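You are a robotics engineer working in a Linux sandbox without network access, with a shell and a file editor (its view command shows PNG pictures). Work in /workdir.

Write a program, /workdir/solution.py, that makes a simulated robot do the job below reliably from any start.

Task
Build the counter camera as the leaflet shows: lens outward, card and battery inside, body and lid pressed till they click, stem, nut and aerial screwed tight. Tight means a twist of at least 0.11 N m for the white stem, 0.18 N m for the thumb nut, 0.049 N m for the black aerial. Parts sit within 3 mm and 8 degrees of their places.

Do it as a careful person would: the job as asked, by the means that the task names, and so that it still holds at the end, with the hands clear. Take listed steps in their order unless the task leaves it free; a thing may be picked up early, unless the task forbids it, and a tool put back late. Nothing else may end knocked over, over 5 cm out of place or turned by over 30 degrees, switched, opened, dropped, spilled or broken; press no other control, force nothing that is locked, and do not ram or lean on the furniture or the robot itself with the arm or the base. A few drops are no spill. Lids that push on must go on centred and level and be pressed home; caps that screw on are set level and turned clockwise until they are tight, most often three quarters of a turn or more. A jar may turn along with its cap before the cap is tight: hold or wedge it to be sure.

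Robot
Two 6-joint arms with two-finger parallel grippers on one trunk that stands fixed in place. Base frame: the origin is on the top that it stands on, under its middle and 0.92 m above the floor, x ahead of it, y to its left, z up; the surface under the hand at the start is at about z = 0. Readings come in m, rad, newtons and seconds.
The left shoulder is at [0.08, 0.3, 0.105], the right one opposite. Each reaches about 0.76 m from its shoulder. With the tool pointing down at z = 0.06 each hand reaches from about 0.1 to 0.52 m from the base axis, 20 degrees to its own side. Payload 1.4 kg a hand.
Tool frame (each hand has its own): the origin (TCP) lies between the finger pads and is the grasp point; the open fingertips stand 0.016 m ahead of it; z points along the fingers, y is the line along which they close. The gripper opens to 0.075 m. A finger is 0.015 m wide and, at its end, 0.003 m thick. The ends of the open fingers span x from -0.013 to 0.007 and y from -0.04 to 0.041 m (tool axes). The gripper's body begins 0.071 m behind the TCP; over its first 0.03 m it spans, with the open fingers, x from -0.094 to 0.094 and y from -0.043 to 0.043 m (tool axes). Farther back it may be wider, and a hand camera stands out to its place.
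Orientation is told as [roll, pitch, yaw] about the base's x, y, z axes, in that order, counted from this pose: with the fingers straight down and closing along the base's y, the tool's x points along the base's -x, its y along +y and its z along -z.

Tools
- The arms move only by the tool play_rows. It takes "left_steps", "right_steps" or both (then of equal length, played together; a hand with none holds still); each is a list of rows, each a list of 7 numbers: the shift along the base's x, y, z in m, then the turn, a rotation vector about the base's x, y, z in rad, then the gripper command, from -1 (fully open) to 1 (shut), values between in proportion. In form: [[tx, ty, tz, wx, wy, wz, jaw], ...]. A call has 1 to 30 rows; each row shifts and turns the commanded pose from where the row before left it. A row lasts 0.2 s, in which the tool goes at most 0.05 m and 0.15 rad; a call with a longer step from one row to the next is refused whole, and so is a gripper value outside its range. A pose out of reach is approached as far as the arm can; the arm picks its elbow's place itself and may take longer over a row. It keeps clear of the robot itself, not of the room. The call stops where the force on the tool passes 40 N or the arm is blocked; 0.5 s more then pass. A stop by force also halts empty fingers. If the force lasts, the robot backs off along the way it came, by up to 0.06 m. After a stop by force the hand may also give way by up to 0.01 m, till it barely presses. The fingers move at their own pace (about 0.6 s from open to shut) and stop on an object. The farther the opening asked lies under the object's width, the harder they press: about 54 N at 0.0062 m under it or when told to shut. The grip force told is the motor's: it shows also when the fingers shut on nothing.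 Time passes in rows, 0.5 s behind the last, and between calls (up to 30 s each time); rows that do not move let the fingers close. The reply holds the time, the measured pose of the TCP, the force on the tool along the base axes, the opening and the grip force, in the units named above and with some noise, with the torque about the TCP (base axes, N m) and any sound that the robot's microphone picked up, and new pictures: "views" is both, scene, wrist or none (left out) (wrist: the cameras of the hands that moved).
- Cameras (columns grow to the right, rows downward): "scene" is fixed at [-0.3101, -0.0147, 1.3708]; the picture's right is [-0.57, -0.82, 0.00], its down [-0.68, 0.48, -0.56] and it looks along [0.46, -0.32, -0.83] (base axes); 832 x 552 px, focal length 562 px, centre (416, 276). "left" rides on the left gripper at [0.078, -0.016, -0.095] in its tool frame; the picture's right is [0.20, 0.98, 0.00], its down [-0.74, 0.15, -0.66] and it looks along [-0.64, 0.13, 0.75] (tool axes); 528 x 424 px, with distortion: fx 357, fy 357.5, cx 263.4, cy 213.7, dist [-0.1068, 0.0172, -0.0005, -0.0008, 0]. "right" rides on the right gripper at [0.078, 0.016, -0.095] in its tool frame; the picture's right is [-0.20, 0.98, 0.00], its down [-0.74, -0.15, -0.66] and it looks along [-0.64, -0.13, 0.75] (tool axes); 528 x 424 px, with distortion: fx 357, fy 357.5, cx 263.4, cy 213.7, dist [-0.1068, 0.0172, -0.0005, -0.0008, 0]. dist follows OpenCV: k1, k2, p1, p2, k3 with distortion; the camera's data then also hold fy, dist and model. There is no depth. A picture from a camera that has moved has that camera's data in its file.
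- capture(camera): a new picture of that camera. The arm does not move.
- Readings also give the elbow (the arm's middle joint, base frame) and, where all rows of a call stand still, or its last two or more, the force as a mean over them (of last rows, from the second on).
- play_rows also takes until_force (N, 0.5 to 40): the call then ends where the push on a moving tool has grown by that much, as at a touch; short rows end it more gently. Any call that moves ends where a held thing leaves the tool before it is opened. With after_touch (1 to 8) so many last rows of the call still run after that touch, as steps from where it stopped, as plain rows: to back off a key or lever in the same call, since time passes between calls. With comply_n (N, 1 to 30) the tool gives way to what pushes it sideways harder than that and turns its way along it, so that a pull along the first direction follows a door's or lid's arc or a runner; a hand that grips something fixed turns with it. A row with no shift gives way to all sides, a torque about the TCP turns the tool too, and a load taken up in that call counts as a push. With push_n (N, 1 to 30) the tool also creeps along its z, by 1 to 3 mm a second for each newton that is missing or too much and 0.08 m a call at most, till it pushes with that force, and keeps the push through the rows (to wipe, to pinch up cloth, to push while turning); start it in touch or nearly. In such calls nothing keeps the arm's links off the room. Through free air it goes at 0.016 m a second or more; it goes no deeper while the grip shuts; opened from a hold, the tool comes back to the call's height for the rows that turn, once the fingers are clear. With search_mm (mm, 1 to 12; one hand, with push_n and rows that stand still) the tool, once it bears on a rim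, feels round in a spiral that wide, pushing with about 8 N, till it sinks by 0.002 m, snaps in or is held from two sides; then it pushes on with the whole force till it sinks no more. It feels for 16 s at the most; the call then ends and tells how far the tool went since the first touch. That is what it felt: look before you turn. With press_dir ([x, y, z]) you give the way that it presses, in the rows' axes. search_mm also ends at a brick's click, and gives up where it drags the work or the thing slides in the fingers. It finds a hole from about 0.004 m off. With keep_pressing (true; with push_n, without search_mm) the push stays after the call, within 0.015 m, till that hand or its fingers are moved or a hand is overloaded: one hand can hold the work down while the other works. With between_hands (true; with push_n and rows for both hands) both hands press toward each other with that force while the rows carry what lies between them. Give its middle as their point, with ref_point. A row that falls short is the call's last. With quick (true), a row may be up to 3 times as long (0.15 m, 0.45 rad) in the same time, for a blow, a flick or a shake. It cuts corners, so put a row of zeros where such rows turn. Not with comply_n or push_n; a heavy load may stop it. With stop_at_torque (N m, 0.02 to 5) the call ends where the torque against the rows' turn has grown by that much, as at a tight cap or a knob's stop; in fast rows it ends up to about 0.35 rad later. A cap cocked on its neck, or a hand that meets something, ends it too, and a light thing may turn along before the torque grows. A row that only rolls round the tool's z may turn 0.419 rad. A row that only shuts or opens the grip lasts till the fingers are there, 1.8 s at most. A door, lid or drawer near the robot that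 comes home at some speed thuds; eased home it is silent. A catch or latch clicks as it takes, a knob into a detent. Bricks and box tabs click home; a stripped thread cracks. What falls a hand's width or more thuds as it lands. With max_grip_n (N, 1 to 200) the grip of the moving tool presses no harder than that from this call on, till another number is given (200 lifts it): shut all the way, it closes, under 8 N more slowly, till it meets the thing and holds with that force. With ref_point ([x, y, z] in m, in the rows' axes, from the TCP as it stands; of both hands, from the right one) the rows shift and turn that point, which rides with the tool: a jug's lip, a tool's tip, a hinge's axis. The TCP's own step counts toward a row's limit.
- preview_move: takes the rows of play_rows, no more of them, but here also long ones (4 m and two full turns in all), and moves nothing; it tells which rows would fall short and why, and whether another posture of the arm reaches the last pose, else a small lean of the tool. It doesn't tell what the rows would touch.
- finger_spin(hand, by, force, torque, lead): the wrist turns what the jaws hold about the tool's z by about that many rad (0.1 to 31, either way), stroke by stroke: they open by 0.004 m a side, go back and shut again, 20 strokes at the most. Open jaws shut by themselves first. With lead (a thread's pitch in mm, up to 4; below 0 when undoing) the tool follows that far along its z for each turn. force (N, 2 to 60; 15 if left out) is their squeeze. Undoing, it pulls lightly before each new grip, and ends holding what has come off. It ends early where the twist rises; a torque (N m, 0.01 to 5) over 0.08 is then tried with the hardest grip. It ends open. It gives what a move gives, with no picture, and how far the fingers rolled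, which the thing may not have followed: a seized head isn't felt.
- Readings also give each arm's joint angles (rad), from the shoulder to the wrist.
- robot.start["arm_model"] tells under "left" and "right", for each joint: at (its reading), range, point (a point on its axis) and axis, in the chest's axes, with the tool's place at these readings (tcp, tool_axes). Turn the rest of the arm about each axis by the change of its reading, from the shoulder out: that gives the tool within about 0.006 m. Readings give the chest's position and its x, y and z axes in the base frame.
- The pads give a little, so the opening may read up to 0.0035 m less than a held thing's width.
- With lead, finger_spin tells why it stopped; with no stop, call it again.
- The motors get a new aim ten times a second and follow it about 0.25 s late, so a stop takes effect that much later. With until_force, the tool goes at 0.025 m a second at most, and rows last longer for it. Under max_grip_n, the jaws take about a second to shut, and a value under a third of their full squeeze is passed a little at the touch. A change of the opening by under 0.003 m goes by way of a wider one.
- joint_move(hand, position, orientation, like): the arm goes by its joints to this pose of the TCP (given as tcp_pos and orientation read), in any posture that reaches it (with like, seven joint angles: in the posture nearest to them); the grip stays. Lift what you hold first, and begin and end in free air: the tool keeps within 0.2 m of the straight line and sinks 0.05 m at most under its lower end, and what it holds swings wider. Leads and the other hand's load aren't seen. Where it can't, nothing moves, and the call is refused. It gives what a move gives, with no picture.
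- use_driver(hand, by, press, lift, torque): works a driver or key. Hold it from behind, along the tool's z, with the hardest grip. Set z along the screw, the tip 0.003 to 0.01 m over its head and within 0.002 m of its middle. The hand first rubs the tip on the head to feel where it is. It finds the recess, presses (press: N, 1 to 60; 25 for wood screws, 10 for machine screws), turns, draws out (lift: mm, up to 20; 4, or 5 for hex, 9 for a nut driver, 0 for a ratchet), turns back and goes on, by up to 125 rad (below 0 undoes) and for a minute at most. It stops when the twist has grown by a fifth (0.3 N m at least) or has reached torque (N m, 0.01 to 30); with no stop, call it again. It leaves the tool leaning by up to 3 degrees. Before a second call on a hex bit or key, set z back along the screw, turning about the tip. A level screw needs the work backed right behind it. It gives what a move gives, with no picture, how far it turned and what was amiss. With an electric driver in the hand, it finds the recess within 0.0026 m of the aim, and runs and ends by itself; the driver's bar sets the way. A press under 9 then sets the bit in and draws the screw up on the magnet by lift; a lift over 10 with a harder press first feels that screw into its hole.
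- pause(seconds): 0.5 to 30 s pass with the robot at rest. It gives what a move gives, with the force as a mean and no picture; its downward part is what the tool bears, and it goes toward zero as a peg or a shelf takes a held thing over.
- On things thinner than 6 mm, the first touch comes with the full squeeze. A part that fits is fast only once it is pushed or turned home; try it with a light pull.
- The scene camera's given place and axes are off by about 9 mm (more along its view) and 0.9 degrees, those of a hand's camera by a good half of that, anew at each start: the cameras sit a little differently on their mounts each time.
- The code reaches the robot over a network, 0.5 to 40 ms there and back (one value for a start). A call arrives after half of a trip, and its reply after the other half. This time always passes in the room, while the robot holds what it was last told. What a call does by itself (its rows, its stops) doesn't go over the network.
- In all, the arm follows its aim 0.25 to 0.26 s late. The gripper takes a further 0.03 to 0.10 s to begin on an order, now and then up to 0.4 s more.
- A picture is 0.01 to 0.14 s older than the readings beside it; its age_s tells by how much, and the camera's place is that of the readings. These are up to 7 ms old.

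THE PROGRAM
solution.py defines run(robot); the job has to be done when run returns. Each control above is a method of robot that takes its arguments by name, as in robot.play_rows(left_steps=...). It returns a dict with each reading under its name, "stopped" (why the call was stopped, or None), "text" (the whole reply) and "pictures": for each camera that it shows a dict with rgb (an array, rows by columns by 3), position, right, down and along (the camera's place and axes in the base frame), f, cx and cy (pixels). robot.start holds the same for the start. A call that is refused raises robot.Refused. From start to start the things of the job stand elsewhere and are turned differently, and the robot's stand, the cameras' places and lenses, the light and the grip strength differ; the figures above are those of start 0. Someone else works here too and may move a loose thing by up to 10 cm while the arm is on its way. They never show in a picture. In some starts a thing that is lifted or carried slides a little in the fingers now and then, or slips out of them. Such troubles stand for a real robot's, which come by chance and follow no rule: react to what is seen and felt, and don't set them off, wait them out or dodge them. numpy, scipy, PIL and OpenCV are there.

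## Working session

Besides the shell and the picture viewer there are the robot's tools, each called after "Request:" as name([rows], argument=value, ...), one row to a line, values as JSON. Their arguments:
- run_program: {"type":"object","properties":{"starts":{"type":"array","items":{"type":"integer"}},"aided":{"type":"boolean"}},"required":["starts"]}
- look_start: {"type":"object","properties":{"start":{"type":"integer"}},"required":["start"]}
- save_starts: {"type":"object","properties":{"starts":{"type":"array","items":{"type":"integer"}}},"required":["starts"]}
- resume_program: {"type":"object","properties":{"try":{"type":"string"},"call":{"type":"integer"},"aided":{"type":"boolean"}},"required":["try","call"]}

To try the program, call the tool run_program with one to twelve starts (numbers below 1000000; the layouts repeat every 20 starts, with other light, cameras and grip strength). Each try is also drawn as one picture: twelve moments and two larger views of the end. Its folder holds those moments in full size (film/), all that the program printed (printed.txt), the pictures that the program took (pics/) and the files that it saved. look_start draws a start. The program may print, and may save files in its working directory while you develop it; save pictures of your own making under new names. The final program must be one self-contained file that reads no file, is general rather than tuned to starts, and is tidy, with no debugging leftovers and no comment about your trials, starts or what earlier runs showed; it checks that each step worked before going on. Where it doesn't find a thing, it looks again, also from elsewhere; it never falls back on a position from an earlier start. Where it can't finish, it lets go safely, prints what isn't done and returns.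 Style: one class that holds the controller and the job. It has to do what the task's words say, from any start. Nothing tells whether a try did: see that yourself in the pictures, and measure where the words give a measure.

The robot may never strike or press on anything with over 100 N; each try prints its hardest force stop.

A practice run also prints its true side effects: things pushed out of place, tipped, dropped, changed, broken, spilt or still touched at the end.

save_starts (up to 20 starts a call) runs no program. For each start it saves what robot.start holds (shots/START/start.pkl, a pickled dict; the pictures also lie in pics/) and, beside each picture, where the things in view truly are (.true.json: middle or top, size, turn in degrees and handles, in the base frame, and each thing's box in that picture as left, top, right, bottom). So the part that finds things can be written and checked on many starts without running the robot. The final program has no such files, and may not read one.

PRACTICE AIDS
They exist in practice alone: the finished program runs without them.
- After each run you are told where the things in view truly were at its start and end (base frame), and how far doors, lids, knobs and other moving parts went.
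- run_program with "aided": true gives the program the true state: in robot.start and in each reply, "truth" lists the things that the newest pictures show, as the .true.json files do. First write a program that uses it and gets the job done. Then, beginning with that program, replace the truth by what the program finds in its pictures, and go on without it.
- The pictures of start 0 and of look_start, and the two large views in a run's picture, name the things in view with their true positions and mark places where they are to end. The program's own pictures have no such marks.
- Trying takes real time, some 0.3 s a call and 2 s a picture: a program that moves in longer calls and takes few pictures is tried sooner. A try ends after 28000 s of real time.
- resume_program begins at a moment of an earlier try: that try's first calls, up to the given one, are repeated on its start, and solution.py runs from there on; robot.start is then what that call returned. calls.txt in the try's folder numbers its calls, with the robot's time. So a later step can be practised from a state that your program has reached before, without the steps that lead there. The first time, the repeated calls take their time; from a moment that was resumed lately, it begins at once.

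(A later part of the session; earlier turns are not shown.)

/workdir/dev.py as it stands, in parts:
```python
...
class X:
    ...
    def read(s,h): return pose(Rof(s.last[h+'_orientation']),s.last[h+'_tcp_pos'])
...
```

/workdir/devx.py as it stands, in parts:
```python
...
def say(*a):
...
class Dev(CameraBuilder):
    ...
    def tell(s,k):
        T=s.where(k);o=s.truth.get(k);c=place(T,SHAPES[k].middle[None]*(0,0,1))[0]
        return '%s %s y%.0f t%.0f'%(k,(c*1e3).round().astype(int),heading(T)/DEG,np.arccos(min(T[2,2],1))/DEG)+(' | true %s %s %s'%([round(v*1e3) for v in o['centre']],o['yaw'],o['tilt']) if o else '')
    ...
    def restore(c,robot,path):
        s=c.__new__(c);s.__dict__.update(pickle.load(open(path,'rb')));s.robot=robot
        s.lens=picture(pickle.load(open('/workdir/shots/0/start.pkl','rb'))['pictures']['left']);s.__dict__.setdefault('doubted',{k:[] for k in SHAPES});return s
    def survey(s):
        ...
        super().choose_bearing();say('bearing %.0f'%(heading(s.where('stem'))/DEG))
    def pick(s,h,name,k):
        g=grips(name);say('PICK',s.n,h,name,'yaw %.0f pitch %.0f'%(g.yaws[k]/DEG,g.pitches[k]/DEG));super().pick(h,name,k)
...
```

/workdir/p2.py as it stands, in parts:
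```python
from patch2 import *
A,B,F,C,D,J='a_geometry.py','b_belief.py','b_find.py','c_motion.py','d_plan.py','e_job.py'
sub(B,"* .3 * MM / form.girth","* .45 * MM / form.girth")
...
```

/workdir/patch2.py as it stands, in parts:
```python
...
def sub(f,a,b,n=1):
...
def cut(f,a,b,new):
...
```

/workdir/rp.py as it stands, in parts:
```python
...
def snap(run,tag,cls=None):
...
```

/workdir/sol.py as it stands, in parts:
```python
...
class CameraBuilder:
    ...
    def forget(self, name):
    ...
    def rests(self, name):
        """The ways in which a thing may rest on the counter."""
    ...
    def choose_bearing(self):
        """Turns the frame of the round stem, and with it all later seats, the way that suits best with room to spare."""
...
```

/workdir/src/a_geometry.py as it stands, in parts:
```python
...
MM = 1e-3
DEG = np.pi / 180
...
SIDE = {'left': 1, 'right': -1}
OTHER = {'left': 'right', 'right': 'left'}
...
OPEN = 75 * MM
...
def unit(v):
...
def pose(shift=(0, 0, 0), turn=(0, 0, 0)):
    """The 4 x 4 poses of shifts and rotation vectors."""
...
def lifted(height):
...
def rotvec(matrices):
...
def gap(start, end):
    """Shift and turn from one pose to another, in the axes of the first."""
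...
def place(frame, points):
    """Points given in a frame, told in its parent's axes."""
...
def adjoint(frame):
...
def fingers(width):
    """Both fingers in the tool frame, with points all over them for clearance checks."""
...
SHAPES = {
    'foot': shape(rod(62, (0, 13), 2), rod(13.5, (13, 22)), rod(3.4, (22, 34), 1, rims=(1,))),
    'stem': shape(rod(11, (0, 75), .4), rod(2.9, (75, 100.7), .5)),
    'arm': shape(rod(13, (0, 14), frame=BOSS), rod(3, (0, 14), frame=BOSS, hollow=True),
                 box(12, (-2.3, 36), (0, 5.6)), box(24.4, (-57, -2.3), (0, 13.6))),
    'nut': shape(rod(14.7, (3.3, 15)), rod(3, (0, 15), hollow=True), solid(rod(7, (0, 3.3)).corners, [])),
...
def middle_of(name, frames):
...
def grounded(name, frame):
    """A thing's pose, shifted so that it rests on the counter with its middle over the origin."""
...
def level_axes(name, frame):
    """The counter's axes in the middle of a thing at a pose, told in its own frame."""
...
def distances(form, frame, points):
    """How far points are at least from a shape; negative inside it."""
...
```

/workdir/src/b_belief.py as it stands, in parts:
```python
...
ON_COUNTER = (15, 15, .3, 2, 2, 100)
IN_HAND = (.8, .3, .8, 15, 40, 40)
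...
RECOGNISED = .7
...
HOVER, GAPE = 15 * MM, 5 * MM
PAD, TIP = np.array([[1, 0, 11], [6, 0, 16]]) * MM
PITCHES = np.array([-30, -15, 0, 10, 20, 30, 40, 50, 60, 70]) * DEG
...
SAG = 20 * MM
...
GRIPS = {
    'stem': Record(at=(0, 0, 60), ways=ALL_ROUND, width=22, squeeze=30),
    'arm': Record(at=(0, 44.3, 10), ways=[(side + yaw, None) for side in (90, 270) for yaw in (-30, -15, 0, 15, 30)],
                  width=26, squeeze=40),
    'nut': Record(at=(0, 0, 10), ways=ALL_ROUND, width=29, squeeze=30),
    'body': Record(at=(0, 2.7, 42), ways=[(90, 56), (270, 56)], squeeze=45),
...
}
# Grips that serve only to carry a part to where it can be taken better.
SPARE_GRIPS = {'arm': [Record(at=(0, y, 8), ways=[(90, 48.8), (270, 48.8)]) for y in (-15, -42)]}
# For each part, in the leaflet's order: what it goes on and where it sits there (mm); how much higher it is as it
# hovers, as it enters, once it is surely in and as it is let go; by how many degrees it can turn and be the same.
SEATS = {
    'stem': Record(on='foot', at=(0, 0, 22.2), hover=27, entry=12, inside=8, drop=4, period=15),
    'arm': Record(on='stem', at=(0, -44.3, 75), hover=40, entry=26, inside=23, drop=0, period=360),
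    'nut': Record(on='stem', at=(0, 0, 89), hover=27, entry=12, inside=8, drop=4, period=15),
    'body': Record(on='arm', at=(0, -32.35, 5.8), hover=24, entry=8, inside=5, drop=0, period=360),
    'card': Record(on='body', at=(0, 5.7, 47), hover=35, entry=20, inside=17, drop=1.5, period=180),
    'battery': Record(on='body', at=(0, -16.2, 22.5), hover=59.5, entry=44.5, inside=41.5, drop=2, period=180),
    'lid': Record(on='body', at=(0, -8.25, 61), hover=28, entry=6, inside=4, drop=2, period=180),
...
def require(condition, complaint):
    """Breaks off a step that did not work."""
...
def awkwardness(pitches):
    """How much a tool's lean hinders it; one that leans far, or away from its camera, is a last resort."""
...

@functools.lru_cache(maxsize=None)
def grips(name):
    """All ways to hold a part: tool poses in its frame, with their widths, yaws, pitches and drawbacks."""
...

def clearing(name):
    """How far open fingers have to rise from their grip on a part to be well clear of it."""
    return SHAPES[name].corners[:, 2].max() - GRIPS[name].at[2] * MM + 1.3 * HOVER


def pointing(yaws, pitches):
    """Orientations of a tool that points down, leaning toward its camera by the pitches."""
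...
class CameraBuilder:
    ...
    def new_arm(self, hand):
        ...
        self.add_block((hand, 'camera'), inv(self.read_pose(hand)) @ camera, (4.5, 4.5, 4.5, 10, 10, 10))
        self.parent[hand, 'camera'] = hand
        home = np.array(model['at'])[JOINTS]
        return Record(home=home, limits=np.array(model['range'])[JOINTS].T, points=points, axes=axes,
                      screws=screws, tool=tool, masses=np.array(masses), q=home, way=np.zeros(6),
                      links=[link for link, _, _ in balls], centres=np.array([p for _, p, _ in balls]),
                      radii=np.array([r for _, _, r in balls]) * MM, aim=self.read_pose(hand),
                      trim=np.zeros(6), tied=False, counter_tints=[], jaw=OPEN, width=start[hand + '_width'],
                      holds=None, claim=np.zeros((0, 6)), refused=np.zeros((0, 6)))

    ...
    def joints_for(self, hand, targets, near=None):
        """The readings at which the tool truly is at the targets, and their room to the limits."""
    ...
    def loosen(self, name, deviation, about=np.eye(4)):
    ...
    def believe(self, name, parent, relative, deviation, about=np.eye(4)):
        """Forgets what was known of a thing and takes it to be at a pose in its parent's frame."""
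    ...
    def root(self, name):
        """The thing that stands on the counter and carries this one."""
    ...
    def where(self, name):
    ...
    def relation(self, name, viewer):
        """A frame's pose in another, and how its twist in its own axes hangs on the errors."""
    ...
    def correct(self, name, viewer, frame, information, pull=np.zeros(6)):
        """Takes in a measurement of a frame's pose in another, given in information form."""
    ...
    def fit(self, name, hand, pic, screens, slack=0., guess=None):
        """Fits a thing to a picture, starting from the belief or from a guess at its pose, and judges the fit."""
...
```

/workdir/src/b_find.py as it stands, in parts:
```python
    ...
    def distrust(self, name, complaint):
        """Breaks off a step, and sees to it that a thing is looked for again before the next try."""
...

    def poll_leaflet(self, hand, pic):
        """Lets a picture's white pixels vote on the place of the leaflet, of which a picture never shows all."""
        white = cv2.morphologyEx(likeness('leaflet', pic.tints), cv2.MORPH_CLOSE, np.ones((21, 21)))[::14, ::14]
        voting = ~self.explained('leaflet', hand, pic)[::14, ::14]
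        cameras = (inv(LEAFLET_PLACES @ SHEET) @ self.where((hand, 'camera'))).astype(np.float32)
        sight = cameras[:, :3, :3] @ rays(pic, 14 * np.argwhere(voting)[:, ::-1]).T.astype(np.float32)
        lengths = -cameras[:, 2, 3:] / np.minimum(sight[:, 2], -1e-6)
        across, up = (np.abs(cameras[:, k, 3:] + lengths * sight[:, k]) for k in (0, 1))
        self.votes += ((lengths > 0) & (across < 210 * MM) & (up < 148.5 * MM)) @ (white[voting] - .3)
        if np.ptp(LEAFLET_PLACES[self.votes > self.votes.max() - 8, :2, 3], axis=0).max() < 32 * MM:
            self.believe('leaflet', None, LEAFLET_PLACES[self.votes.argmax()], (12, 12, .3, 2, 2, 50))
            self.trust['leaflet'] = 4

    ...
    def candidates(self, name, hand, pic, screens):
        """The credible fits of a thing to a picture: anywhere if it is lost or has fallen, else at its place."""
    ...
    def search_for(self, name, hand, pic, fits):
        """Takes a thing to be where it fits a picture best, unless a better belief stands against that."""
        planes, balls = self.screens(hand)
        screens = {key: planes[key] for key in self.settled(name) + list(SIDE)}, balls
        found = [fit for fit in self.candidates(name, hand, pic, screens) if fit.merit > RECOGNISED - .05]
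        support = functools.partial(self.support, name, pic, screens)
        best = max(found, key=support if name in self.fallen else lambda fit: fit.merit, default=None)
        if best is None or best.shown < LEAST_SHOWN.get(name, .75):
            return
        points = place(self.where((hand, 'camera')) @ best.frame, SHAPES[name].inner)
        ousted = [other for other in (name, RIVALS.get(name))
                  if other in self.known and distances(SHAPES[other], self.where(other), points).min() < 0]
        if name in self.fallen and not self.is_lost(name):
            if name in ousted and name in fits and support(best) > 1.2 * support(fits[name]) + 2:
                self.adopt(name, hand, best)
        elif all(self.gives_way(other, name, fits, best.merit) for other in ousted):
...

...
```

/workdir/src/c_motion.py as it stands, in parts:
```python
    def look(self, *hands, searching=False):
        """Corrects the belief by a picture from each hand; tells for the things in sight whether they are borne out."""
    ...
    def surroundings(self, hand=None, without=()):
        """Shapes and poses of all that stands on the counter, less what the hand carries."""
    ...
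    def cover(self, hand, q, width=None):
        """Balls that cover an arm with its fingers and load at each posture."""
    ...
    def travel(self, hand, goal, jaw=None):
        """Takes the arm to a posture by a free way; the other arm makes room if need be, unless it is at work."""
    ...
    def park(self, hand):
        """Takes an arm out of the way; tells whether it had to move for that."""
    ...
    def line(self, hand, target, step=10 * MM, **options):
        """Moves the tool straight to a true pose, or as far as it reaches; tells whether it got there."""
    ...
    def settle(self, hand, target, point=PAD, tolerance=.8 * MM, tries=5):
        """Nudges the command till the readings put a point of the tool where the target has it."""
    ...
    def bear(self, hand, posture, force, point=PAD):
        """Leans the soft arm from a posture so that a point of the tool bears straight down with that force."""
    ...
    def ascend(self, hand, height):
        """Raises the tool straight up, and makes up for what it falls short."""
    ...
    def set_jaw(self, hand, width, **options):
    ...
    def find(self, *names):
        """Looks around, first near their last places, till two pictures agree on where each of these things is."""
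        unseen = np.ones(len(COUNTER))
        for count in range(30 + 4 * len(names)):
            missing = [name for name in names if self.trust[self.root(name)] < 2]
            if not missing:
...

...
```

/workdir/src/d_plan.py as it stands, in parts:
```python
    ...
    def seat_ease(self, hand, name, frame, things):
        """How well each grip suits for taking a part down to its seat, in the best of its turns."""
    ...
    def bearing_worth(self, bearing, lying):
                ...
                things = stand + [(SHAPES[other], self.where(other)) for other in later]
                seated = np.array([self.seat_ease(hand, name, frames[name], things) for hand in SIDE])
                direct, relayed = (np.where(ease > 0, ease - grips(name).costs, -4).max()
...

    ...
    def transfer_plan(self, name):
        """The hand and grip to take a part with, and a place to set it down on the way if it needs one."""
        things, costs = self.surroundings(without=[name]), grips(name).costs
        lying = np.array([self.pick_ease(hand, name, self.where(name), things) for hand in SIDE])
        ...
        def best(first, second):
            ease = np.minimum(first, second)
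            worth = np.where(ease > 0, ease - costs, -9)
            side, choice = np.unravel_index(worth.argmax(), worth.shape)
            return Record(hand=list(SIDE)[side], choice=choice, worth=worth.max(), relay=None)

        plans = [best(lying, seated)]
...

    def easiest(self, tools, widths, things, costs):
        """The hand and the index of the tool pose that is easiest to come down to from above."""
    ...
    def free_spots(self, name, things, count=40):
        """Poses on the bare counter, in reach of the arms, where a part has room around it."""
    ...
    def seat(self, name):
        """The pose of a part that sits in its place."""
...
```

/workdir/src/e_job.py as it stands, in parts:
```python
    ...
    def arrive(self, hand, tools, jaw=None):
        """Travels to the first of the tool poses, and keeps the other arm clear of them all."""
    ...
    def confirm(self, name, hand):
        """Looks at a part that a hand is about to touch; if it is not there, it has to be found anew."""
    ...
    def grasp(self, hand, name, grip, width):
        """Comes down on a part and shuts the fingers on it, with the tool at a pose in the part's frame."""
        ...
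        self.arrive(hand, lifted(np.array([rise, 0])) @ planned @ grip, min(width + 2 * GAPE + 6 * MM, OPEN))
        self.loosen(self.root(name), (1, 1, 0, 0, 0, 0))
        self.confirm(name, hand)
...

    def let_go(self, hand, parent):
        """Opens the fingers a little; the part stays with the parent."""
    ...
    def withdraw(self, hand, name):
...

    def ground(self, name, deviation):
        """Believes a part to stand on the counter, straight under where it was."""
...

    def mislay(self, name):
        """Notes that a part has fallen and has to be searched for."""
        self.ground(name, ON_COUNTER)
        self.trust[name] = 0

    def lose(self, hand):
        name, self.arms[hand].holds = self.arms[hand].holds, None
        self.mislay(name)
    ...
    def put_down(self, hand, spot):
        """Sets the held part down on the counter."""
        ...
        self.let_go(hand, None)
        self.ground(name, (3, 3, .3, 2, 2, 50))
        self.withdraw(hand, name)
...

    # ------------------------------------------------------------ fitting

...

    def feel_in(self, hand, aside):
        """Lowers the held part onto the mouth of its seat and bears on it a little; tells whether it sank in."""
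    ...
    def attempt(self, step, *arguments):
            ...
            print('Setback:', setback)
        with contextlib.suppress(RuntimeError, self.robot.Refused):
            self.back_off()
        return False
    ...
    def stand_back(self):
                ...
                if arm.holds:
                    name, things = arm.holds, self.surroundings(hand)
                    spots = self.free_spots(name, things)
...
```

```bash
cd /workdir; export OMP_NUM_THREADS=1; cat > p1.py <<'EOF'
from patch2 import *
A,B,F,C,D,E='a_geometry.py','b_belief.py','b_find.py','c_motion.py','d_plan.py','e_job.py'
sub(F,"found = [fit for fit in self.candidates(name, hand, pic, screens) if fit.merit > RECOGNISED - .05]","found = [fit for fit in self.candidates(name, hand, pic, screens) if fit.merit > RECOGNISED - .05 and fit.shown > .3]")
sub(F,"""    def poll_leaflet(""",'''    def bed(self, name):
        """Takes a fallen part to lie flat on the counter, as far as it nearly seems to."""
        frame = self.where(name)
        up = frame[2, :3]
        flat = pose(turn=frame[:3, :3] @ np.cross(unit(up * (np.abs(up) > .2)), up)) @ frame
        flat = pose(middle_of(name, frame) * (1, 1, 0)) @ grounded(name, flat)
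        if middle_of(name, frame)[2] < middle_of(name, flat)[2] + 5 * MM:
            rows = adjoint(inv(level_axes(name, flat)))[2:5] / np.array([[.7], [25], [25]]) / MM
            self.correct(name, None, flat, rows.T @ rows)

    def poll_leaflet(''')
cut(B,"# Grips that serve only to carry","# For each part, in the leaflet's order",'''# Grips that serve only to carry a part to where it can be taken better.
SPARE_GRIPS = {
    'arm': [Record(at=(0, y, 8), ways=[(90, 48.8), (270, 48.8)]) for y in (-15, -42)],
    'lid': [*(Record(at=(x, 0, 16), ways=GRIPS['lid'].ways[:2]) for x in (-15, 15)),
            *(Record(at=(0, y, 16), ways=GRIPS['lid'].ways[2:]) for y in (-12, 12))],
}
# The heights at which the pads take a fallen part, so as to leave room for the other hand.
LOW_GRIPS = {'stem': (15, 30), 'nut': (9,), 'body': (20, 32), 'card': (7, 11), 'battery': (10, 22), 'aerial': (8, 14)}
# From how far the other hand comes in to take a part over.
STANDOFF = 60 * MM
''')
cut(B,"@functools.lru_cache(maxsize=None)\ndef grips","def clearing",'''def grip_table(tables, pitches):
    """Tool poses in a part's frame for each grip at each pitch, with their widths, yaws and pitches."""
    ways = np.array([(*table.at, width or table.width, yaw * DEG, pitch, number)
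                     for number, table in enumerate(tables) for pitch in pitches for yaw, width in table.ways])
    yaws, pitches, numbers = ways[:, 4:].T
    return Record(tools=pose(ways[:, :3] * MM) @ pointing(yaws, pitches) @ pose(-PAD), widths=ways[:, 3] * MM,
                  yaws=yaws, pitches=pitches, spare=numbers > 0)


@functools.lru_cache(maxsize=None)
def grips(name):
    """All ways to hold an upright part, with their drawbacks."""
    ways = grip_table([GRIPS[name], *SPARE_GRIPS.get(name, [])], PITCHES)
    cramped = np.array([distances(SHAPES[name], np.eye(4), place(tool, fingers(round(width + GAPE, 3)).skin)).min() < 0
                        for tool, width in zip(ways.tools, ways.widths)])
    ways.costs = .4 * awkwardness(ways.pitches) + .5 * (ways.widths > 5 * ways.widths.min()) + .4 * cramped
    return ways


@functools.lru_cache(maxsize=None)
def fallen_grips(name):
    """Ways to hold a part from every side."""
    tables = [Record(**{**vars(GRIPS[name]), 'at': (*GRIPS[name].at[:2], z)}) for z in LOW_GRIPS.get(name, [])]
    return grip_table(tables or SPARE_GRIPS[name], np.arange(24) * 15 * DEG)


''')
sub(C,"missing = [name for name in names if self.trust[self.root(name)] < 2]","missing = [name for name in names if self.trust[self.root(name)] < 2 + 2 * (name in self.fallen)]")
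sub(C,"till two pictures agree on where each of these things is.","till enough pictures agree on where these things are.")
sub(D,"""            return Record(hand=list(SIDE)[side], choice=choice, worth=worth.max(), relay=None)
""","""            return Record(hand=list(SIDE)[side], grip=ways.tools[choice], width=ways.widths[choice],
                          worth=worth.max(), relay=None)
""")
sub(D,"things, costs = self.surroundings(without=[name]), grips(name).costs","things, ways = self.surroundings(without=[name]), grips(name)")
sub(D,"""            worth = np.where(ease > 0, ease - costs, -9)
            side, choice""","""            worth = np.where(ease > 0, ease - ways.costs, -9)
            side, choice""")
sub(D,"""    def easiest(""",'''    def rescue_grips(self, hand, name, frame, things):
        """The best few grips from above on a part that lies any way up, raised so that the tips clear the counter."""
        ways = fallen_grips(name)
        tools = frame @ ways.tools
        chosen = (tools[:, 2, 2] < -np.cos(32 * DEG)) & (np.abs(tools[:, 2, 1]) < .4) & (ways.widths < OPEN - GAPE)
        tools, widths = tools[chosen], ways.widths[chosen]
        if not len(tools):
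            return []
        lowest = np.array([place(tool, fingers(round(width, 3)).corners)[:, 2].min() for tool, width in zip(tools, widths)])
        rises = (MM - lowest).clip(0, 6.5 * MM)
        tools = lifted(rises) @ tools
        ease = self.ease(hand, lifted(np.array([0, HOVER, HOVER + SAG]))[:, None] @ tools, widths + 2 * GAPE, things)
        worth = .3 * ease - (1 + 200 * rises) * np.arccos(-tools[:, 2, 2].clip(-1)) - 3 * np.abs(tools[:, 2, 1])
        return [Record(hand=hand, grip=inv(frame) @ tools[k], width=widths[k], worth=worth[k], relay=None)
                for k in np.argsort(-worth) if ease[k] > 0][:6]

    @staticmethod
    def takeovers(name, grip, width, seated):
        """The worth of each grip that suits the seat, for a hand that takes a part over from fingers at another grip."""
        ways, worth = grips(name), np.full(len(seated), -9.)
        for k in np.flatnonzero(seated > 0):
            path = ways.tools[k] @ lifted(-np.linspace(0, STANDOFF, 5))
            points = place(path, fingers(round(ways.widths[k] + 2 * GAPE, 3)).skin)
            free = min(distances(fingers(round(width + gape, 3)), grip, points).min() for gape in (0, 2 * GAPE))
            if free > 2 * MM and ways.tools[k][:3, 2] @ grip[:3, 2] < .3:
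                worth[k] = min(seated[k], free / (8 * MM)) - ways.costs[k]
        return worth

    def rescue_plan(self, name):
        """The hand and grip to take up a fallen part, so that the other can take it over or, failing that, take it up."""
        things, frame = self.surroundings(without=[name]), self.where(name)
        plans = [plan for hand in SIDE for plan in self.rescue_grips(hand, name, frame, things)]
        if not plans:
            self.distrust(name, f'no hand gets at the fallen {name}')
        seated = {hand: self.seat_ease(hand, name, self.seat(name), things) for hand in SIDE}
        for plan in plans:
            plan.worth += self.takeovers(name, plan.grip, plan.width, seated[OTHER[plan.hand]]).max()
        plan = max(plans, key=lambda plan: plan.worth)
        if plan.worth < -5:
            spots = self.free_spots(name, things) @ grounded(name, frame)
            ease = np.min([self.ease(hand, spots[None] @ plan.grip, OPEN, things[:0]) for hand in SIDE], axis=0)
            plan.relay = spots[ease.argmax()]
        return plan

    def passing_plan(self, giver):
        """The pose in the air at which the other hand takes a part over, with its grip."""
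        name, taker, count = self.arms[giver].holds, OTHER[giver], 3000
        ways, held, things = grips(name), inv(self.value[name]), self.surroundings(giver)
        worth = self.takeovers(name, held, self.arms[giver].width, self.seat_ease(taker, name, self.seat(name), things))
        if worth.max() < -5:
            return None
        choices = self.random.choice(np.flatnonzero(worth > worth.max() - .7), count)
        spots = self.random.choice(self.free_spots(name, things, 200)[:, :3, 3], count)
        frames = pose(spots + np.outer(self.random.uniform(.15, .3, count), Z), rotvec(Rotation.random(count, self.random).as_matrix()))
        worth, covers = worth[choices] - 2 * frames[:, 2, 3], []
        for hand in (giver, taker):
            tools = frames @ (held if hand == giver else ways.tools[choices])
            ease = self.ease(hand, tools @ lifted(np.array([0, -STANDOFF]))[:, None], OPEN, things)
            frames, choices, worth = (values[ease > .5] for values in (frames, choices, worth + ease))
        for k in np.argsort(-worth):
            (mine, radii), (theirs, sizes) = (self.cover(hand, self.joints_for(hand, frames[k] @ grip)[0])
                                              for hand, grip in ((giver, held), (taker, ways.tools[choices[k]])))
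            gaps, balls = cdist(mine[0], theirs[0]) - radii[:, None] - sizes, len(self.arms[giver].radii)
            if min(gaps[:balls].min(), gaps[:, :balls].min()) > 12 * MM:
                return Record(frame=frames[k], grip=ways.tools[choices[k]], width=ways.widths[choices[k]])
        return None

    def easiest(''')
sub(D,"worth, covers = worth[choices] - 2 * frames[:, 2, 3], []","worth = worth[choices] - 2 * frames[:, 2, 3]")
sub(D,"things[:0]) for hand in SIDE]","things) for hand in SIDE]")
sub(D,"self.ease(hand, spots[None] @ plan.grip, OPEN, things)","self.ease(hand, (lifted(HOVER) @ spots)[None] @ plan.grip, OPEN, things)")
cut(E,"        self.loosen(self.root(name), (1, 1, 0, 0, 0, 0))","    def let_go",'''        root = self.root(name)
        self.loosen(root, (1, 1, 0, 0, 0, 0), level_axes(root, self.where(root)))
        self.confirm(name, hand)
        if norm(gap(planned @ grip, self.where(name) @ grip) * (1, 1, 1, .05, .05, .05)) > 12 * MM:
            raise RuntimeError(f'the {name} has moved')
        self.line(hand, lifted(rise) @ self.where(name) @ grip)
        require(self.line(hand, self.where(name) @ grip, until_force=15), f'the fingers met something at the {name}')
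        self.confirm(name, hand)
        self.settle(hand, self.where(name) @ grip, tolerance=1.2 * MM)
        if name in self.fallen and place(self.where(name), SHAPES[name].corners)[:, 2].max() < 6 * MM:
            self.bear(hand, arm.q, 5, TIP)
        if not self.shut(hand, name, width):
            self.distrust(name, f'the fingers missed the {name}')

    def shut(self, hand, name, width):
        """Shuts the fingers on a part; if they do not stop at its width, they open again. Tells whether they hold it."""
        self.set_jaw(hand, 0, max_grip_n=GRIPS[name].squeeze)
        holding = -4.5 * MM < self.arms[hand].width - width < 2.5 * MM
        if not holding:
            self.set_jaw(hand, width + 2 * GAPE)
        return holding

    def hold(self, hand, name, grip):
        """Believes a part to be in the shut fingers, whose pads have centred it and set it square."""
        pad = pose(PAD)
        slip = gap(pad, self.relation(name, hand)[0] @ grip @ pad) * (1, 0, 1, 0, 1, 0)
        self.believe(name, hand, pad @ pose(slip[:3], slip[3:]) @ inv(grip @ pad), IN_HAND, grip @ pad)
        self.arms[hand].holds = name

    def pick(self, name, plan):
        """Takes a part and lifts it."""
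        self.grasp(plan.hand, name, plan.grip, plan.width)
        self.arms[plan.hand].lay = grounded(name, self.where(name)) if self.is_over(name) else np.eye(4)
        if not self.is_over(name):
            self.fallen.discard(name)
        self.hold(plan.hand, name, plan.grip)
        self.ascend(plan.hand, HOVER + SAG)

    def is_over(self, name):
        return name in self.fallen and self.where(name)[2, 2] < np.cos(12 * DEG)

    def pass_on(self, giver):
        """Hands a part that was taken up as it lay to the other hand, which takes it the right way up."""
        name, taker, plan = self.arms[giver].holds, OTHER[giver], self.passing_plan(giver)
        if plan is None:
            return self.discard(giver)
        self.arrive(giver, plan.frame[None] @ inv(self.value[name]))
        self.loosen(name, IN_HAND, inv(self.value[name]) @ pose(PAD))
        self.look(giver)
        self.set_jaw(taker, plan.width + 2 * GAPE + 2 * MM)
        require(self.travel(taker, self.joints_for(taker, self.where(name) @ plan.grip @ lifted(-STANDOFF))[0]),
                f'the {taker} arm found no free way')
        try:
            for share in (.6, .25, 0):
                require(self.look(giver, taker).get(name), f'the {name} was not seen in the fingers')
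                require(self.line(taker, self.where(name) @ plan.grip @ lifted(-share * STANDOFF), until_force=15),
                        f'the fingers met something at the {name}')
            self.look(taker)
            self.settle(taker, self.where(name) @ plan.grip, tolerance=1.2 * MM)
            require(self.shut(taker, name, plan.width), f'the fingers missed the {name}')
            self.let_go(giver, taker)
            self.hold(taker, name, plan.grip)
            self.arms[taker].lay = np.eye(4)
            self.fallen.discard(name)
        finally:
            empty = taker if self.arms[giver].holds else giver
            self.line(empty, self.where(empty) @ lifted(-STANDOFF))

''')
cut(E,"    def ground(self","    def lose(",'''    def mislay(self, name):
        """Notes that a part has fallen and has to be searched for."""
        self.believe(name, None, pose(middle_of(name, self.where(name)) * (1, 1, 0)), ON_COUNTER)
        self.trust[name] = 0
        self.fallen.add(name)

''')
cut(E,"        self.ground(name, (3, 3","    # ------------------------------------------------------------ fitting",'''        spot = pose((middle_of(name, self.where(name)) - middle_of(name, spot)) * (1, 1, 0)) @ spot
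        self.believe(name, None, spot, (3, 3, .3, 2, 2, 50), level_axes(name, spot))
        self.withdraw(hand, name)
        if name in self.fallen:
            self.mislay(name)

    def discard(self, hand):
        """Sets the held part down, the way it lay, where that is easiest."""
        arm, things = self.arms[hand], self.surroundings(hand)
        spots = self.free_spots(arm.holds, things) @ arm.lay
        tools = lifted(np.array([3 * MM, HOVER + SAG]))[:, None] @ spots @ inv(self.value[arm.holds])
        self.put_down(hand, spots[self.ease(hand, tools, arm.width, things).argmax()])

    def take_up(self, name):
        """Finds a part and picks it up; a part that is not found standing may have fallen over."""
        try:
            self.find(name, 'foot')
        except RuntimeError:
            self.fallen.add(name)
            raise
        if name in self.fallen:
            self.bed(name)
        plan = self.rescue_plan(name) if self.is_over(name) else self.transfer_plan(name)
        self.pick(name, plan)
        if plan.relay is not None:
            self.put_down(plan.hand, plan.relay)

    def fetch(self, name):
        """Gets a part into a hand in a way that suits its seat; returns that hand."""
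        for _ in range(5):
            if self.parent[name] not in SIDE:
                self.take_up(name)
            elif name in self.fallen:
                self.pass_on(self.parent[name])
            else:
                return self.parent[name]
        raise RuntimeError(f'no grip on the {name} suits its seat')

''')
cut(E,"""                    name, things = arm.holds, self.surroundings(hand)""","""            with contextlib.suppress(RuntimeError, self.robot.Refused):
                self.park(hand)""","""                    self.discard(hand)
""")
sub(B,"holds=None, claim=","holds=None, lay=np.eye(4), claim=")
EOF
python3 p1.py; sh mk.sh
python3 - <<'EOF'
import re
s=open('/workdir/devx.py').read()
a=s.index("    def pick(s,h,name,k):");b=s.index("    def feel_in")
s=s[:a]+'''    def pick(s,name,p):
        T=s.where(name)@p.grip;say('PICK',s.n,p.hand,name,'pad',place(p.grip,PAD[None])[0]*1e3,'z',p.grip[:3,2],'lean %.0f'%(np.arccos(-T[2,2])/DEG),'w%.0f'%(p.width*1e3),'worth %.2f'%p.worth,'relay' if p.relay is not None else '',s.tell(name) if name in s.fallen else '');super().pick(name,p)
    def passing_plan(s,h):
        p=super().passing_plan(h);say('PASS',s.n,h,p and (p.frame[:3,3]*1e3,p.grip[:3,2],p.width));return p
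'''+s[b:]
s=s.replace("s.__dict__.setdefault('doubted',{k:[] for k in SHAPES});return s","s.__dict__.setdefault('doubted',{k:[] for k in SHAPES});s.__dict__.setdefault('fallen',set());return s")
s=s.replace("c=place(T,SHAPES[k].middle[None]*(0,0,1))[0]","c=place(T,SHAPES[k].middle[None]*((1,1,1) if k in s.fallen else (0,0,1)))[0]")
open('/workdir/devx.py','w').write(s)
EOF
cat > t3.py <<'EOF'
from rp import *
for n in SEATS:
    g=grips(n);base=.4*awkwardness(g.pitches)+.5*(g.widths>5*g.widths.min());cr=g.costs-base>.1
    print(n,len(cr),cr.sum(),sorted({(round(y/DEG),round(p/DEG),int(s)) for y,p,s in zip(g.yaws[cr],g.pitches[cr],g.spare[cr])})[:40],len(fallen_grips(n).tools))
EOF
python3 t3.py; cat fake.py
```

```text
stem 240 0 [] 1152
arm 140 20 [(60, 0, 0), (60, 10, 0), (60, 20, 0), (60, 30, 0), (60, 40, 0), (60, 60, 0), (60, 70, 0), (120, 0, 0), (120, 10, 0), (120, 20, 0), (120, 30, 0), (120, 40, 0), (120, 60, 0), (120, 70, 0), (240, -30, 0), (240, -15, 0), (240, 0, 0), (300, -30, 0), (300, -15, 0), (300, 0, 0)] 96
nut 240 0 [] 576
body 20 0 [] 96
card 40 0 [] 192
battery 40 0 [] 192
lid 120 0 [] 192
aerial 240 0 [] 1152
"""kinematic stand-in for the robot, to shake out errors before a real try"""
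import sys,os,pickle,json
from devx import *
class Fake:
    class Refused(Exception):pass
    def __init__(s,n):
        s.start=pickle.load(open(f'/workdir/shots/{n}/start.pkl','rb'));s.st=dict(s.start);s.st['stopped']=None;s.st['text']='';s.m=CameraBuilder(s);T={}
        for c in['scene','left','right']:
            for t in json.load(open(f'/workdir/shots/{n}/pics/000_{c}.true.json'))['things']:T.setdefault(t['name'],t)
        def walk(o):
            if isinstance(o,dict):
                if 'name' in o:yield o
                else:
                    for v in o.values():yield from walk(v)
            elif isinstance(o,(list,tuple)):
                for v in o:yield from walk(v)
        f=f'/workdir/runs/005_start{n}/log.pkl'
        if os.path.exists(f):T={**{o['name']:o for o in walk(pickle.load(open(f,'rb')))},**T}
        s.T={NAMES[k]:v for k,v in T.items() if k in NAMES}
    def play_rows(s,**k):
        s.st=dict(s.st);s.m.reply=s.st;s.st['stopped']='torque' if 'stop_at_torque' in k else None
        for h in SIDE:
            if h+'_steps' not in k:continue
            T=s.m.read_pose(h);q=np.array(s.st[h+'_joint angles'])[JOINTS];assert 0<len(k[h+'_steps'])<=30
            for r in k[h+'_steps']:
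                assert norm(r[:3])<=.05 and norm(r[3:6])<=.15 and abs(r[6])<=1,r
                p=T[:3,3]+r[:3];T=pose(turn=r[3:6])@T;T[:3,3]=p;q,ok=s.m.ideal_joints(h,T,q);lo,hi=s.m.arms[h].limits
                if not ok or (q<lo).any() or (q>hi).any():say('FAKE limit',q*1e3)
            s.st[h+'_tcp_pos']=T[:3,3];s.st[h+'_orientation']=Rotation.from_matrix((T@FINGERS_DOWN)[:3,:3]).as_euler('xyz');s.st[h+'_joint angles']=np.insert(q,2,0);s.st[h+'_width']=max((1-r[6])*OPEN/2,s.held.get(h,0));s.st['t']+=.5+.2*len(k[h+'_steps'])
        return s.st
    held={}
    def capture(s,camera):return dict(pictures={camera:dict(s.start['pictures'][camera],rgb=s.start['pictures'][camera]['rgb']*0)},text='')
    def __getattr__(s,n):return lambda **k:s.st
class Blind(Dev):
    def look(s,*hands,searching=False):
        for h in hands*searching:
            back=inv(s.where((h,'camera')));new=[]
            for k,o in s.robot.T.items():
                p=place(back,np.array([o['centre']]) if k!='leaflet' else place(tpose(o)@yawed(0),np.array([[-.2,-.09,0]])))
                if s.trust[k]<2 and in_view(s.lens,p,30)[0] and norm(p)<.42:
                    s.believe(k,None,tpose(o),(1,1,.3,2,2,5));s.trust[k]+=1;new.append(k)
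            say('glance',h,new)
        return dict.fromkeys(s.known,True)
    def grasp(s,h,name,g,w):
        s.robot.held[h]=w-.001;super().grasp(h,name,g,w)
    def tug(s,name):
        super().tug(name);s.robot.held.clear()
    def secure(s):
        if not hasattr(s,'k'):s.k=1;s.bearings[0]-=.2;s.latches-=1
        super().secure()
    def let_go(s,h,*a):
        s.robot.held[h]=0;super().let_go(h,*a)
    def stroke(s,name,plan,q):
        s.robot.held[plan.hand]=GRIPS[name].width*MM;super().stroke(name,plan,q);s.robot.held[plan.hand]=0;s.value[name][2,3]=SEATS[name].at[2]*MM;return True
    def press(s,h,p,n):
        super().press(h,p,n);s.latches=min(s.latches+(1 if len(n)>3 else .25),s.latches_due())
if __name__=='__main__':
    d='/tmp/fk%s'%sys.argv[1];os.makedirs(d,exist_ok=True);os.chdir(d);open('log.txt','w');Blind(Fake(int(sys.argv[1]))).build()
```

```bash
cd /workdir; export OMP_NUM_THREADS=1; cat > t3.py <<'EOF'
from rp import *
import sys
rnd=np.random.default_rng(1)
for name in sys.argv[1:]:
  for run in ['028_start49','028_start50','028_start51','028_start54','028_start65']:
    c=snap(run,name);c.fallen={name}
    if name=='arm':c.choose_bearing()
    for rest in c.rests(name)[1:]:
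        t=time.time();c.forget(name) if name in c.known else 0;spot=c.free_spots(name,c.surroundings(),200)[rnd.integers(100)];c.believe(name,None,spot@rest,(1,1,.3,2,2,5))
        try:p=c.rescue_plan(name)
        except RuntimeError as e:print(run,name,rest[2,:3],e);continue
        s='%s %s up%s %s pad%s w%.0f worth %.2f %s'%(run[-2:],name,rest[2,:3].round(),p.hand[0],place(p.grip,PAD[None])[0]*1e3,p.width*1e3,p.worth,'RELAY' if p.relay is not None else '')
        if p.relay is None:
            a=c.arms[p.hand];a.width=p.width;c.believe(name,p.hand,inv(p.grip),IN_HAND);a.holds=name
            q=c.passing_plan(p.hand);a.holds=None;c.parent[name]=None
            s+=' -> '+('NONE' if q is None else '%s z%s w%.0f ang %.0f'%(q.frame[:3,3]*1e3,q.grip[:3,2],q.width*1e3,np.arccos(q.grip[:3,2]@p.grip[:3,2])/DEG))
        print(s,'%.0fs'%(time.time()-t))
EOF
python3 t3.py stem arm nut card battery > /tmp/a.txt 2>&1 & python3 t3.py lid aerial body > /tmp/b.txt 2>&1; wait; cat /tmp/a.txt /tmp/b.txt | sed 's/  */ /g'
```

```text
49 stem up[0. 1. 0.] r pad[-0. 0. 30.] w22 worth 0.94 -> [ 312.1 -144.6 250.8] z[ 0.1 0.5 -0.9] w22 ang 119 10s
50 stem up[0. 1. 0.] r pad[ 0. 0. 30.] w22 worth 0.97 -> [332.9 -27.7 259.2] z[-0.2 0. -1. ] w22 ang 90 6s
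51 stem up[0. 1. 0.] l pad[-0. 0. 15.] w22 worth 1.09 -> [ 254.5 -105.4 202.4] z[ 0.2 0.6 -0.8] w22 ang 128 6s
54 stem up[0. 1. 0.] r pad[-0. 0. 30.] w22 worth 1.08 -> [402.8 -2. 232.3] z[ 0.2 0.6 -0.8] w22 ang 128 8s
65 stem up[0. 1. 0.] r pad[-0. -0. 15.] w22 worth 1.16 -> [ 309. -151.9 180. ] z[ 0. 0.2 -1. ] w22 ang 100 7s
49 arm up[ 0. 0. -1.] r pad[ 0. -42. 8.] w49 worth 0.90 -> [302.9 69.1 205.6] z[ 0. 0.6 -0.8] w26 ang 140 2s
50 arm up[ 0. 0. -1.] l pad[ -0. -42. 8.] w49 worth 0.90 -> [419.9 32.3 190.7] z[-0. -0.5 -0.9] w26 ang 150 2s
51 arm up[ 0. 0. -1.] l pad[ -0. -15. 8.] w49 worth 0.90 -> NONE 2s
54 arm up[ 0. 0. -1.] r pad[ 0. -42. 8.] w49 worth 0.97 -> [318.4 -75.4 298.9] z[ 0. 0.6 -0.8] w26 ang 140 2s
65 arm up[ 0. 0. -1.] l pad[ 0. -15. 8.] w49 worth 0.67 -> [399.2 81.3 294.6] z[-0.3 0.6 -0.8] w26 ang 140 1s
49 nut up[0. 1. 0.] l pad[ 0. -0. 9.] w29 worth 0.44 -> [336.8 101.2 199.2] z[ 0.6 0. -0.8] w29 ang 101 7s
49 nut up[ 0. 0. -1.] l pad[0. 0. 9.] w29 worth 0.86 -> [297.4 -52.3 256.3] z[-0. -0.3 -0.9] w29 ang 160 6s
50 nut up[0. 1. 0.] l pad[-0. 0. 9.] w29 worth -8.74 RELAY 2s
50 nut up[ 0. 0. -1.] r pad[ 0. -0. 9.] w29 worth 0.90 -> [410.9 42.7 238. ] z[-0.6 -0.3 -0.8] w29 ang 140 10s
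51 nut up[0. 1. 0.] r pad[-0. 0. 9.] w29 worth 0.55 -> NONE 7s
51 nut up[ 0. 0. -1.] r pad[-0. 0. 9.] w29 worth 0.86 -> [235.9 -7. 296.8] z[ 0.1 -0.3 -0.9] w29 ang 160 7s
54 nut up[0. 1. 0.] r pad[-0. 0. 9.] w29 worth 0.60 -> [381.3 -44.1 175. ] z[-0.2 0. -1. ] w29 ang 93 7s
54 nut up[ 0. 0. -1.] r pad[0. 0. 9.] w29 worth 0.90 -> NONE 8s
65 nut up[0. 1. 0.] r pad[-0. 0. 9.] w29 worth -0.10 -> [282.5 15.9 176.9] z[-0.3 0. -0.9] w29 ang 118 12s
65 nut up[ 0. 0. -1.] r pad[0. 0. 9.] w29 worth 0.90 -> NONE 11s
49 card up[0. 1. 0.] r pad[0. 5. 7.] w24 worth 0.52 -> [403.8 11.8 226.6] z[-0.5 0. -0.9] w2 ang 90 3s
49 card up[-1. 0. 0.] r pad[-0. -0. 7.] w2 worth 0.47 -> [386.8 52.7 208.7] z[-0.5 0. -0.9] w2 ang 105 2s
50 card up[0. 1. 0.] r pad[ 0. 5. 11.] w24 worth 0.54 -> [401.1 -19.7 267.3] z[-0.5 0. -0.9] w2 ang 90 1s
50 card up[-1. 0. 0.] r pad[ 0. -0. 7.] w2 worth 0.47 -> [ 296.7 -126.9 187.7] z[-0.5 0. -0.9] w2 ang 135 1s
51 card up[0. 1. 0.] r pad[-0. 5. 7.] w24 worth 0.54 -> [245.4 64.5 235. ] z[-0.5 0. -0.9] w2 ang 90 2s
51 card up[-1. 0. 0.] l pad[ 0. -0. 7.] w2 worth 0.34 -> [ 434.2 -149.9 279.3] z[-0.9 0. -0.5] w2 ang 150 1s
54 card up[0. 1. 0.] r pad[0. 5. 7.] w24 worth 0.03 -> [ 284.3 -140.2 220.4] z[ 0. 0.5 -0.9] w24 ang 120 2s
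54 card up[-1. 0. 0.] r pad[ 0. -0. 7.] w2 worth 0.23 -> NONE 2s
65 card up[0. 1. 0.] l pad[-0. 5. 7.] w24 worth 0.54 -> [373.2 165.7 181.8] z[ 0.5 0. -0.9] w2 ang 90 2s
65 card up[-1. 0. 0.] r pad[ 0. -0. 7.] w2 worth -8.70 RELAY 0s
49 battery up[0. 1. 0.] l pad[ 0. 0. 22.] w34 worth -0.13 -> [345.3 41.1 164.8] z[ 0. 0.5 -0.9] w34 ang 105 2s
49 battery up[-1. 0. 0.] r pad[ 0. -0. 22.] w18 worth 0.73 -> [373.5 19.4 178.4] z[-0.5 0. -0.9] w18 ang 120 2s
49 battery up[ 0. 0. -1.] r pad[-0. -0. 22.] w34 worth 0.62 -> [410.6 100.6 278.4] z[-0.6 0. -0.8] w18 ang 140 3s
50 battery up[0. 1. 0.] r pad[ 0. 0. 10.] w34 worth 0.73 -> [ 336.6 -122.6 252.7] z[-0.5 0. -0.9] w18 ang 90 2s
50 battery up[-1. 0. 0.] r pad[-0. -0. 10.] w18 worth 0.73 -> [ 416.8 -130.5 290. ] z[-0.6 0. -0.8] w18 ang 130 2s
50 battery up[ 0. 0. -1.] r pad[-0. 0. 10.] w34 worth 0.73 -> [309.8 -48.3 258.4] z[ 0.6 0. -0.8] w18 ang 140 3s
51 battery up[0. 1. 0.] r pad[-0. -0. 22.] w34 worth 0.36 -> [403.8 316.1 187.2] z[-0.6 0. -0.8] w18 ang 90 1s
51 battery up[-1. 0. 0.] r pad[ 0. 0. 22.] w18 worth 0.57 -> [201. -19.2 216.9] z[-0.6 0. -0.8] w18 ang 130 2s
51 battery up[ 0. 0. -1.] l pad[ 0. 0. 10.] w18 worth 0.57 -> NONE 1s
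54 battery up[0. 1. 0.] r pad[-0. 0. 10.] w34 worth 0.67 -> [335.4 -63.6 178.1] z[ 0. 0.5 -0.9] w34 ang 120 2s
54 battery up[-1. 0. 0.] r pad[ 0. -0. 10.] w18 worth 0.67 -> [ 351.9 -161.3 196.2] z[-0. -0.9 -0.5] w34 ang 90 2s
54 battery up[ 0. 0. -1.] r pad[ 0. -0. 22.] w34 worth 0.41 -> [355.2 -80.2 291.4] z[ 0. 0.8 -0.6] w34 ang 115 2s
65 battery up[0. 1. 0.] r pad[-0. -0. 10.] w34 worth 0.57 -> [427.3 120.4 287.7] z[ 0. 0.8 -0.6] w34 ang 140 2s
65 battery up[-1. 0. 0.] r pad[ 0. -0. 22.] w18 worth 0.12 -> NONE 1s
65 battery up[ 0. 0. -1.] r pad[ 0. 0. 22.] w18 worth 0.57 -> [ 430.9 -146.5 170.5] z[ 0. 0.9 -0.3] w34 ang 110 1s
49 lid up[0. 1. 0.] r pad[-0. 12. 16.] w56 worth 0.59 -> [394.4 69.9 191. ] z[-0.3 0. -0.9] w50 ang 90 2s
49 lid up[-1. 0. 0.] l pad[-15. -0. 16.] w50 worth 0.28 -> [405.5 -80.6 164.2] z[ 0. 0.3 -0.9] w56 ang 104 2s
49 lid up[ 0. 0. -1.] r pad[ 0. -12. 16.] w56 worth 0.97 -> [ 412.1 -100.1 275.2] z[-0.6 0. -0.8] w50 ang 140 2s
50 lid up[0. 1. 0.] r pad[-0. 12. 16.] w56 worth 0.59 -> [ 347.9 -148.8 157. ] z[-0.3 0. -0.9] w50 ang 90 2s
50 lid up[-1. 0. 0.] r pad[-15. 0. 16.] w50 worth 0.21 -> [386.9 86.8 204.7] z[-0.6 0. -0.8] w50 ang 130 2s
50 lid up[ 0. 0. -1.] r pad[ 0. -12. 16.] w56 worth 0.97 -> [315.9 1.7 232.7] z[ 0.8 0. -0.6] w50 ang 130 2s
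51 lid up[0. 1. 0.] r pad[ -0. -12. 16.] w56 worth 0.93 -> NONE 2s
51 lid up[-1. 0. 0.] l pad[-15. 0. 16.] w50 worth 0.27 -> [240.2 90.5 230.1] z[ 0. 0.5 -0.9] w56 ang 116 1s
51 lid up[ 0. 0. -1.] r pad[ 0. 12. 16.] w56 worth 0.90 -> [299.1 64.2 285.4] z[ 0.8 0. -0.6] w50 ang 130 2s
54 lid up[0. 1. 0.] l pad[ 0. 12. 16.] w56 worth -0.01 -> [413.3 -54.9 186.5] z[ 0.6 0. -0.8] w50 ang 113 2s
54 lid up[-1. 0. 0.] r pad[-15. 0. 16.] w50 worth 0.36 -> [445.7 182.2 152.9] z[-0. -0.3 -0.9] w56 ang 90 2s
54 lid up[ 0. 0. -1.] r pad[-15. 0. 16.] w50 worth 0.97 -> [328.5 -61.1 203. ] z[ 0. 0.5 -0.9] w56 ang 150 2s
65 lid up[0. 1. 0.] l pad[-0. 12. 16.] w56 worth -0.27 -> [402.9 34.3 155.2] z[ 0.5 0. -0.9] w50 ang 116 2s
65 lid up[-1. 0. 0.] r pad[-15. -0. 16.] w50 worth 0.22 -> [268.3 7. 208.8] z[-0. -0.5 -0.9] w56 ang 116 1s
65 lid up[ 0. 0. -1.] r pad[-15. -0. 16.] w50 worth 0.90 -> [372. 170.3 224.3] z[-0. -0.6 -0.8] w56 ang 140 2s
49 aerial up[0. 1. 0.] r pad[-0. 0. 8.] w13 worth 0.87 -> [328.4 -93.8 231.8] z[ 0.2 0.6 -0.8] w13 ang 128 5s
50 aerial up[0. 1. 0.] r pad[-0. 0. 8.] w13 worth 0.71 -> [389.9 -8.6 267. ] z[ 0. 0.6 -0.8] w13 ang 130 5s
51 aerial up[0. 1. 0.] l pad[-0. 0. 8.] w13 worth 0.66 -> [192.9 -65.3 187.8] z[ 0.2 0.6 -0.8] w13 ang 128 4s
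54 aerial up[0. 1. 0.] r pad[-0. 0. 14.] w13 worth 0.87 -> [381.3 -34. 198.6] z[-0.6 0.3 -0.8] w13 ang 109 4s
65 aerial up[0. 1. 0.] r pad[ 0. -0. 8.] w13 worth 0.71 -> [372.6 26.9 222.8] z[-0.2 0.6 -0.8] w13 ang 128 4s
49 body up[ 0. -1. 0.] l pad[ 0. 2.7 20. ] w56 worth 0.63 -> [327.2 -44.5 226.6] z[-0. -0.3 -0.9] w56 ang 110 1s
49 body up[0. 1. 0.] l pad[-0. 2.7 32. ] w56 worth -8.78 RELAY 0s
028_start49 body [1. 0. 0.] no hand gets at the fallen body
028_start49 body [-1. 0. 0.] no hand gets at the fallen body
49 body up[ 0. 0. -1.] l pad[ 0. 2.7 20. ] w56 worth 0.85 -> NONE 1s
50 body up[ 0. -1. 0.] l pad[-0. 2.7 20. ] w56 worth 0.76 -> [426. 305. 234.8] z[-0. -0.6 -0.8] w56 ang 115 1s
50 body up[0. 1. 0.] r pad[-0. 2.7 20. ] w56 worth 0.01 -> [379.7 44.2 181.7] z[ 0. 0.5 -0.9] w56 ang 120 1s
028_start50 body [1. 0. 0.] no hand gets at the fallen body
028_start50 body [-1. 0. 0.] no hand gets at the fallen body
50 body up[ 0. 0. -1.] l pad[-0. 2.7 20. ] w56 worth 0.83 -> [362.8 43.6 200. ] z[-0. -0.8 -0.6] w56 ang 130 1s
51 body up[ 0. -1. 0.] r pad[-0. 2.7 20. ] w56 worth -0.51 -> NONE 1s
51 body up[0. 1. 0.] l pad[ 0. 2.7 20. ] w56 worth 0.66 -> [ 368.1 -133.8 239.9] z[ 0. 0.5 -0.9] w56 ang 135 1s
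028_start51 body [1. 0. 0.] no hand gets at the fallen body
028_start51 body [-1. 0. 0.] no hand gets at the fallen body
51 body up[ 0. 0. -1.] l pad[ 0. 2.7 20. ] w56 worth 0.98 -> [226.4 1.6 282.7] z[ 0. 0.6 -0.8] w56 ang 140 1s
54 body up[ 0. -1. 0.] l pad[-0. 2.7 32. ] w56 worth -8.70 RELAY 0s
54 body up[0. 1. 0.] r pad[-0. 2.7 20. ] w56 worth 1.00 -> [319.8 -64.7 270.1] z[ 0. 0.6 -0.8] w56 ang 130 1s
028_start54 body [1. 0. 0.] no hand gets at the fallen body
028_start54 body [-1. 0. 0.] no hand gets at the fallen body
54 body up[ 0. 0. -1.] r pad[ 0. 2.7 20. ] w56 worth 1.02 -> [435.3 152.6 165.4] z[ 0. 0.9 -0.3] w56 ang 110 1s
65 body up[ 0. -1. 0.] l pad[-0. 2.7 32. ] w56 worth -8.90 RELAY 0s
65 body up[0. 1. 0.] r pad[ 0. 2.7 20. ] w56 worth 0.66 -> [422.1 -81.5 176.3] z[ 0. 0.6 -0.8] w56 ang 145 1s
028_start65 body [1. 0. 0.] no hand gets at the fallen body
028_start65 body [-1. 0. 0.] no hand gets at the fallen body
65 body up[ 0. 0. -1.] l pad[-0. 2.7 20. ] w56 worth -8.85 RELAY 0s
```

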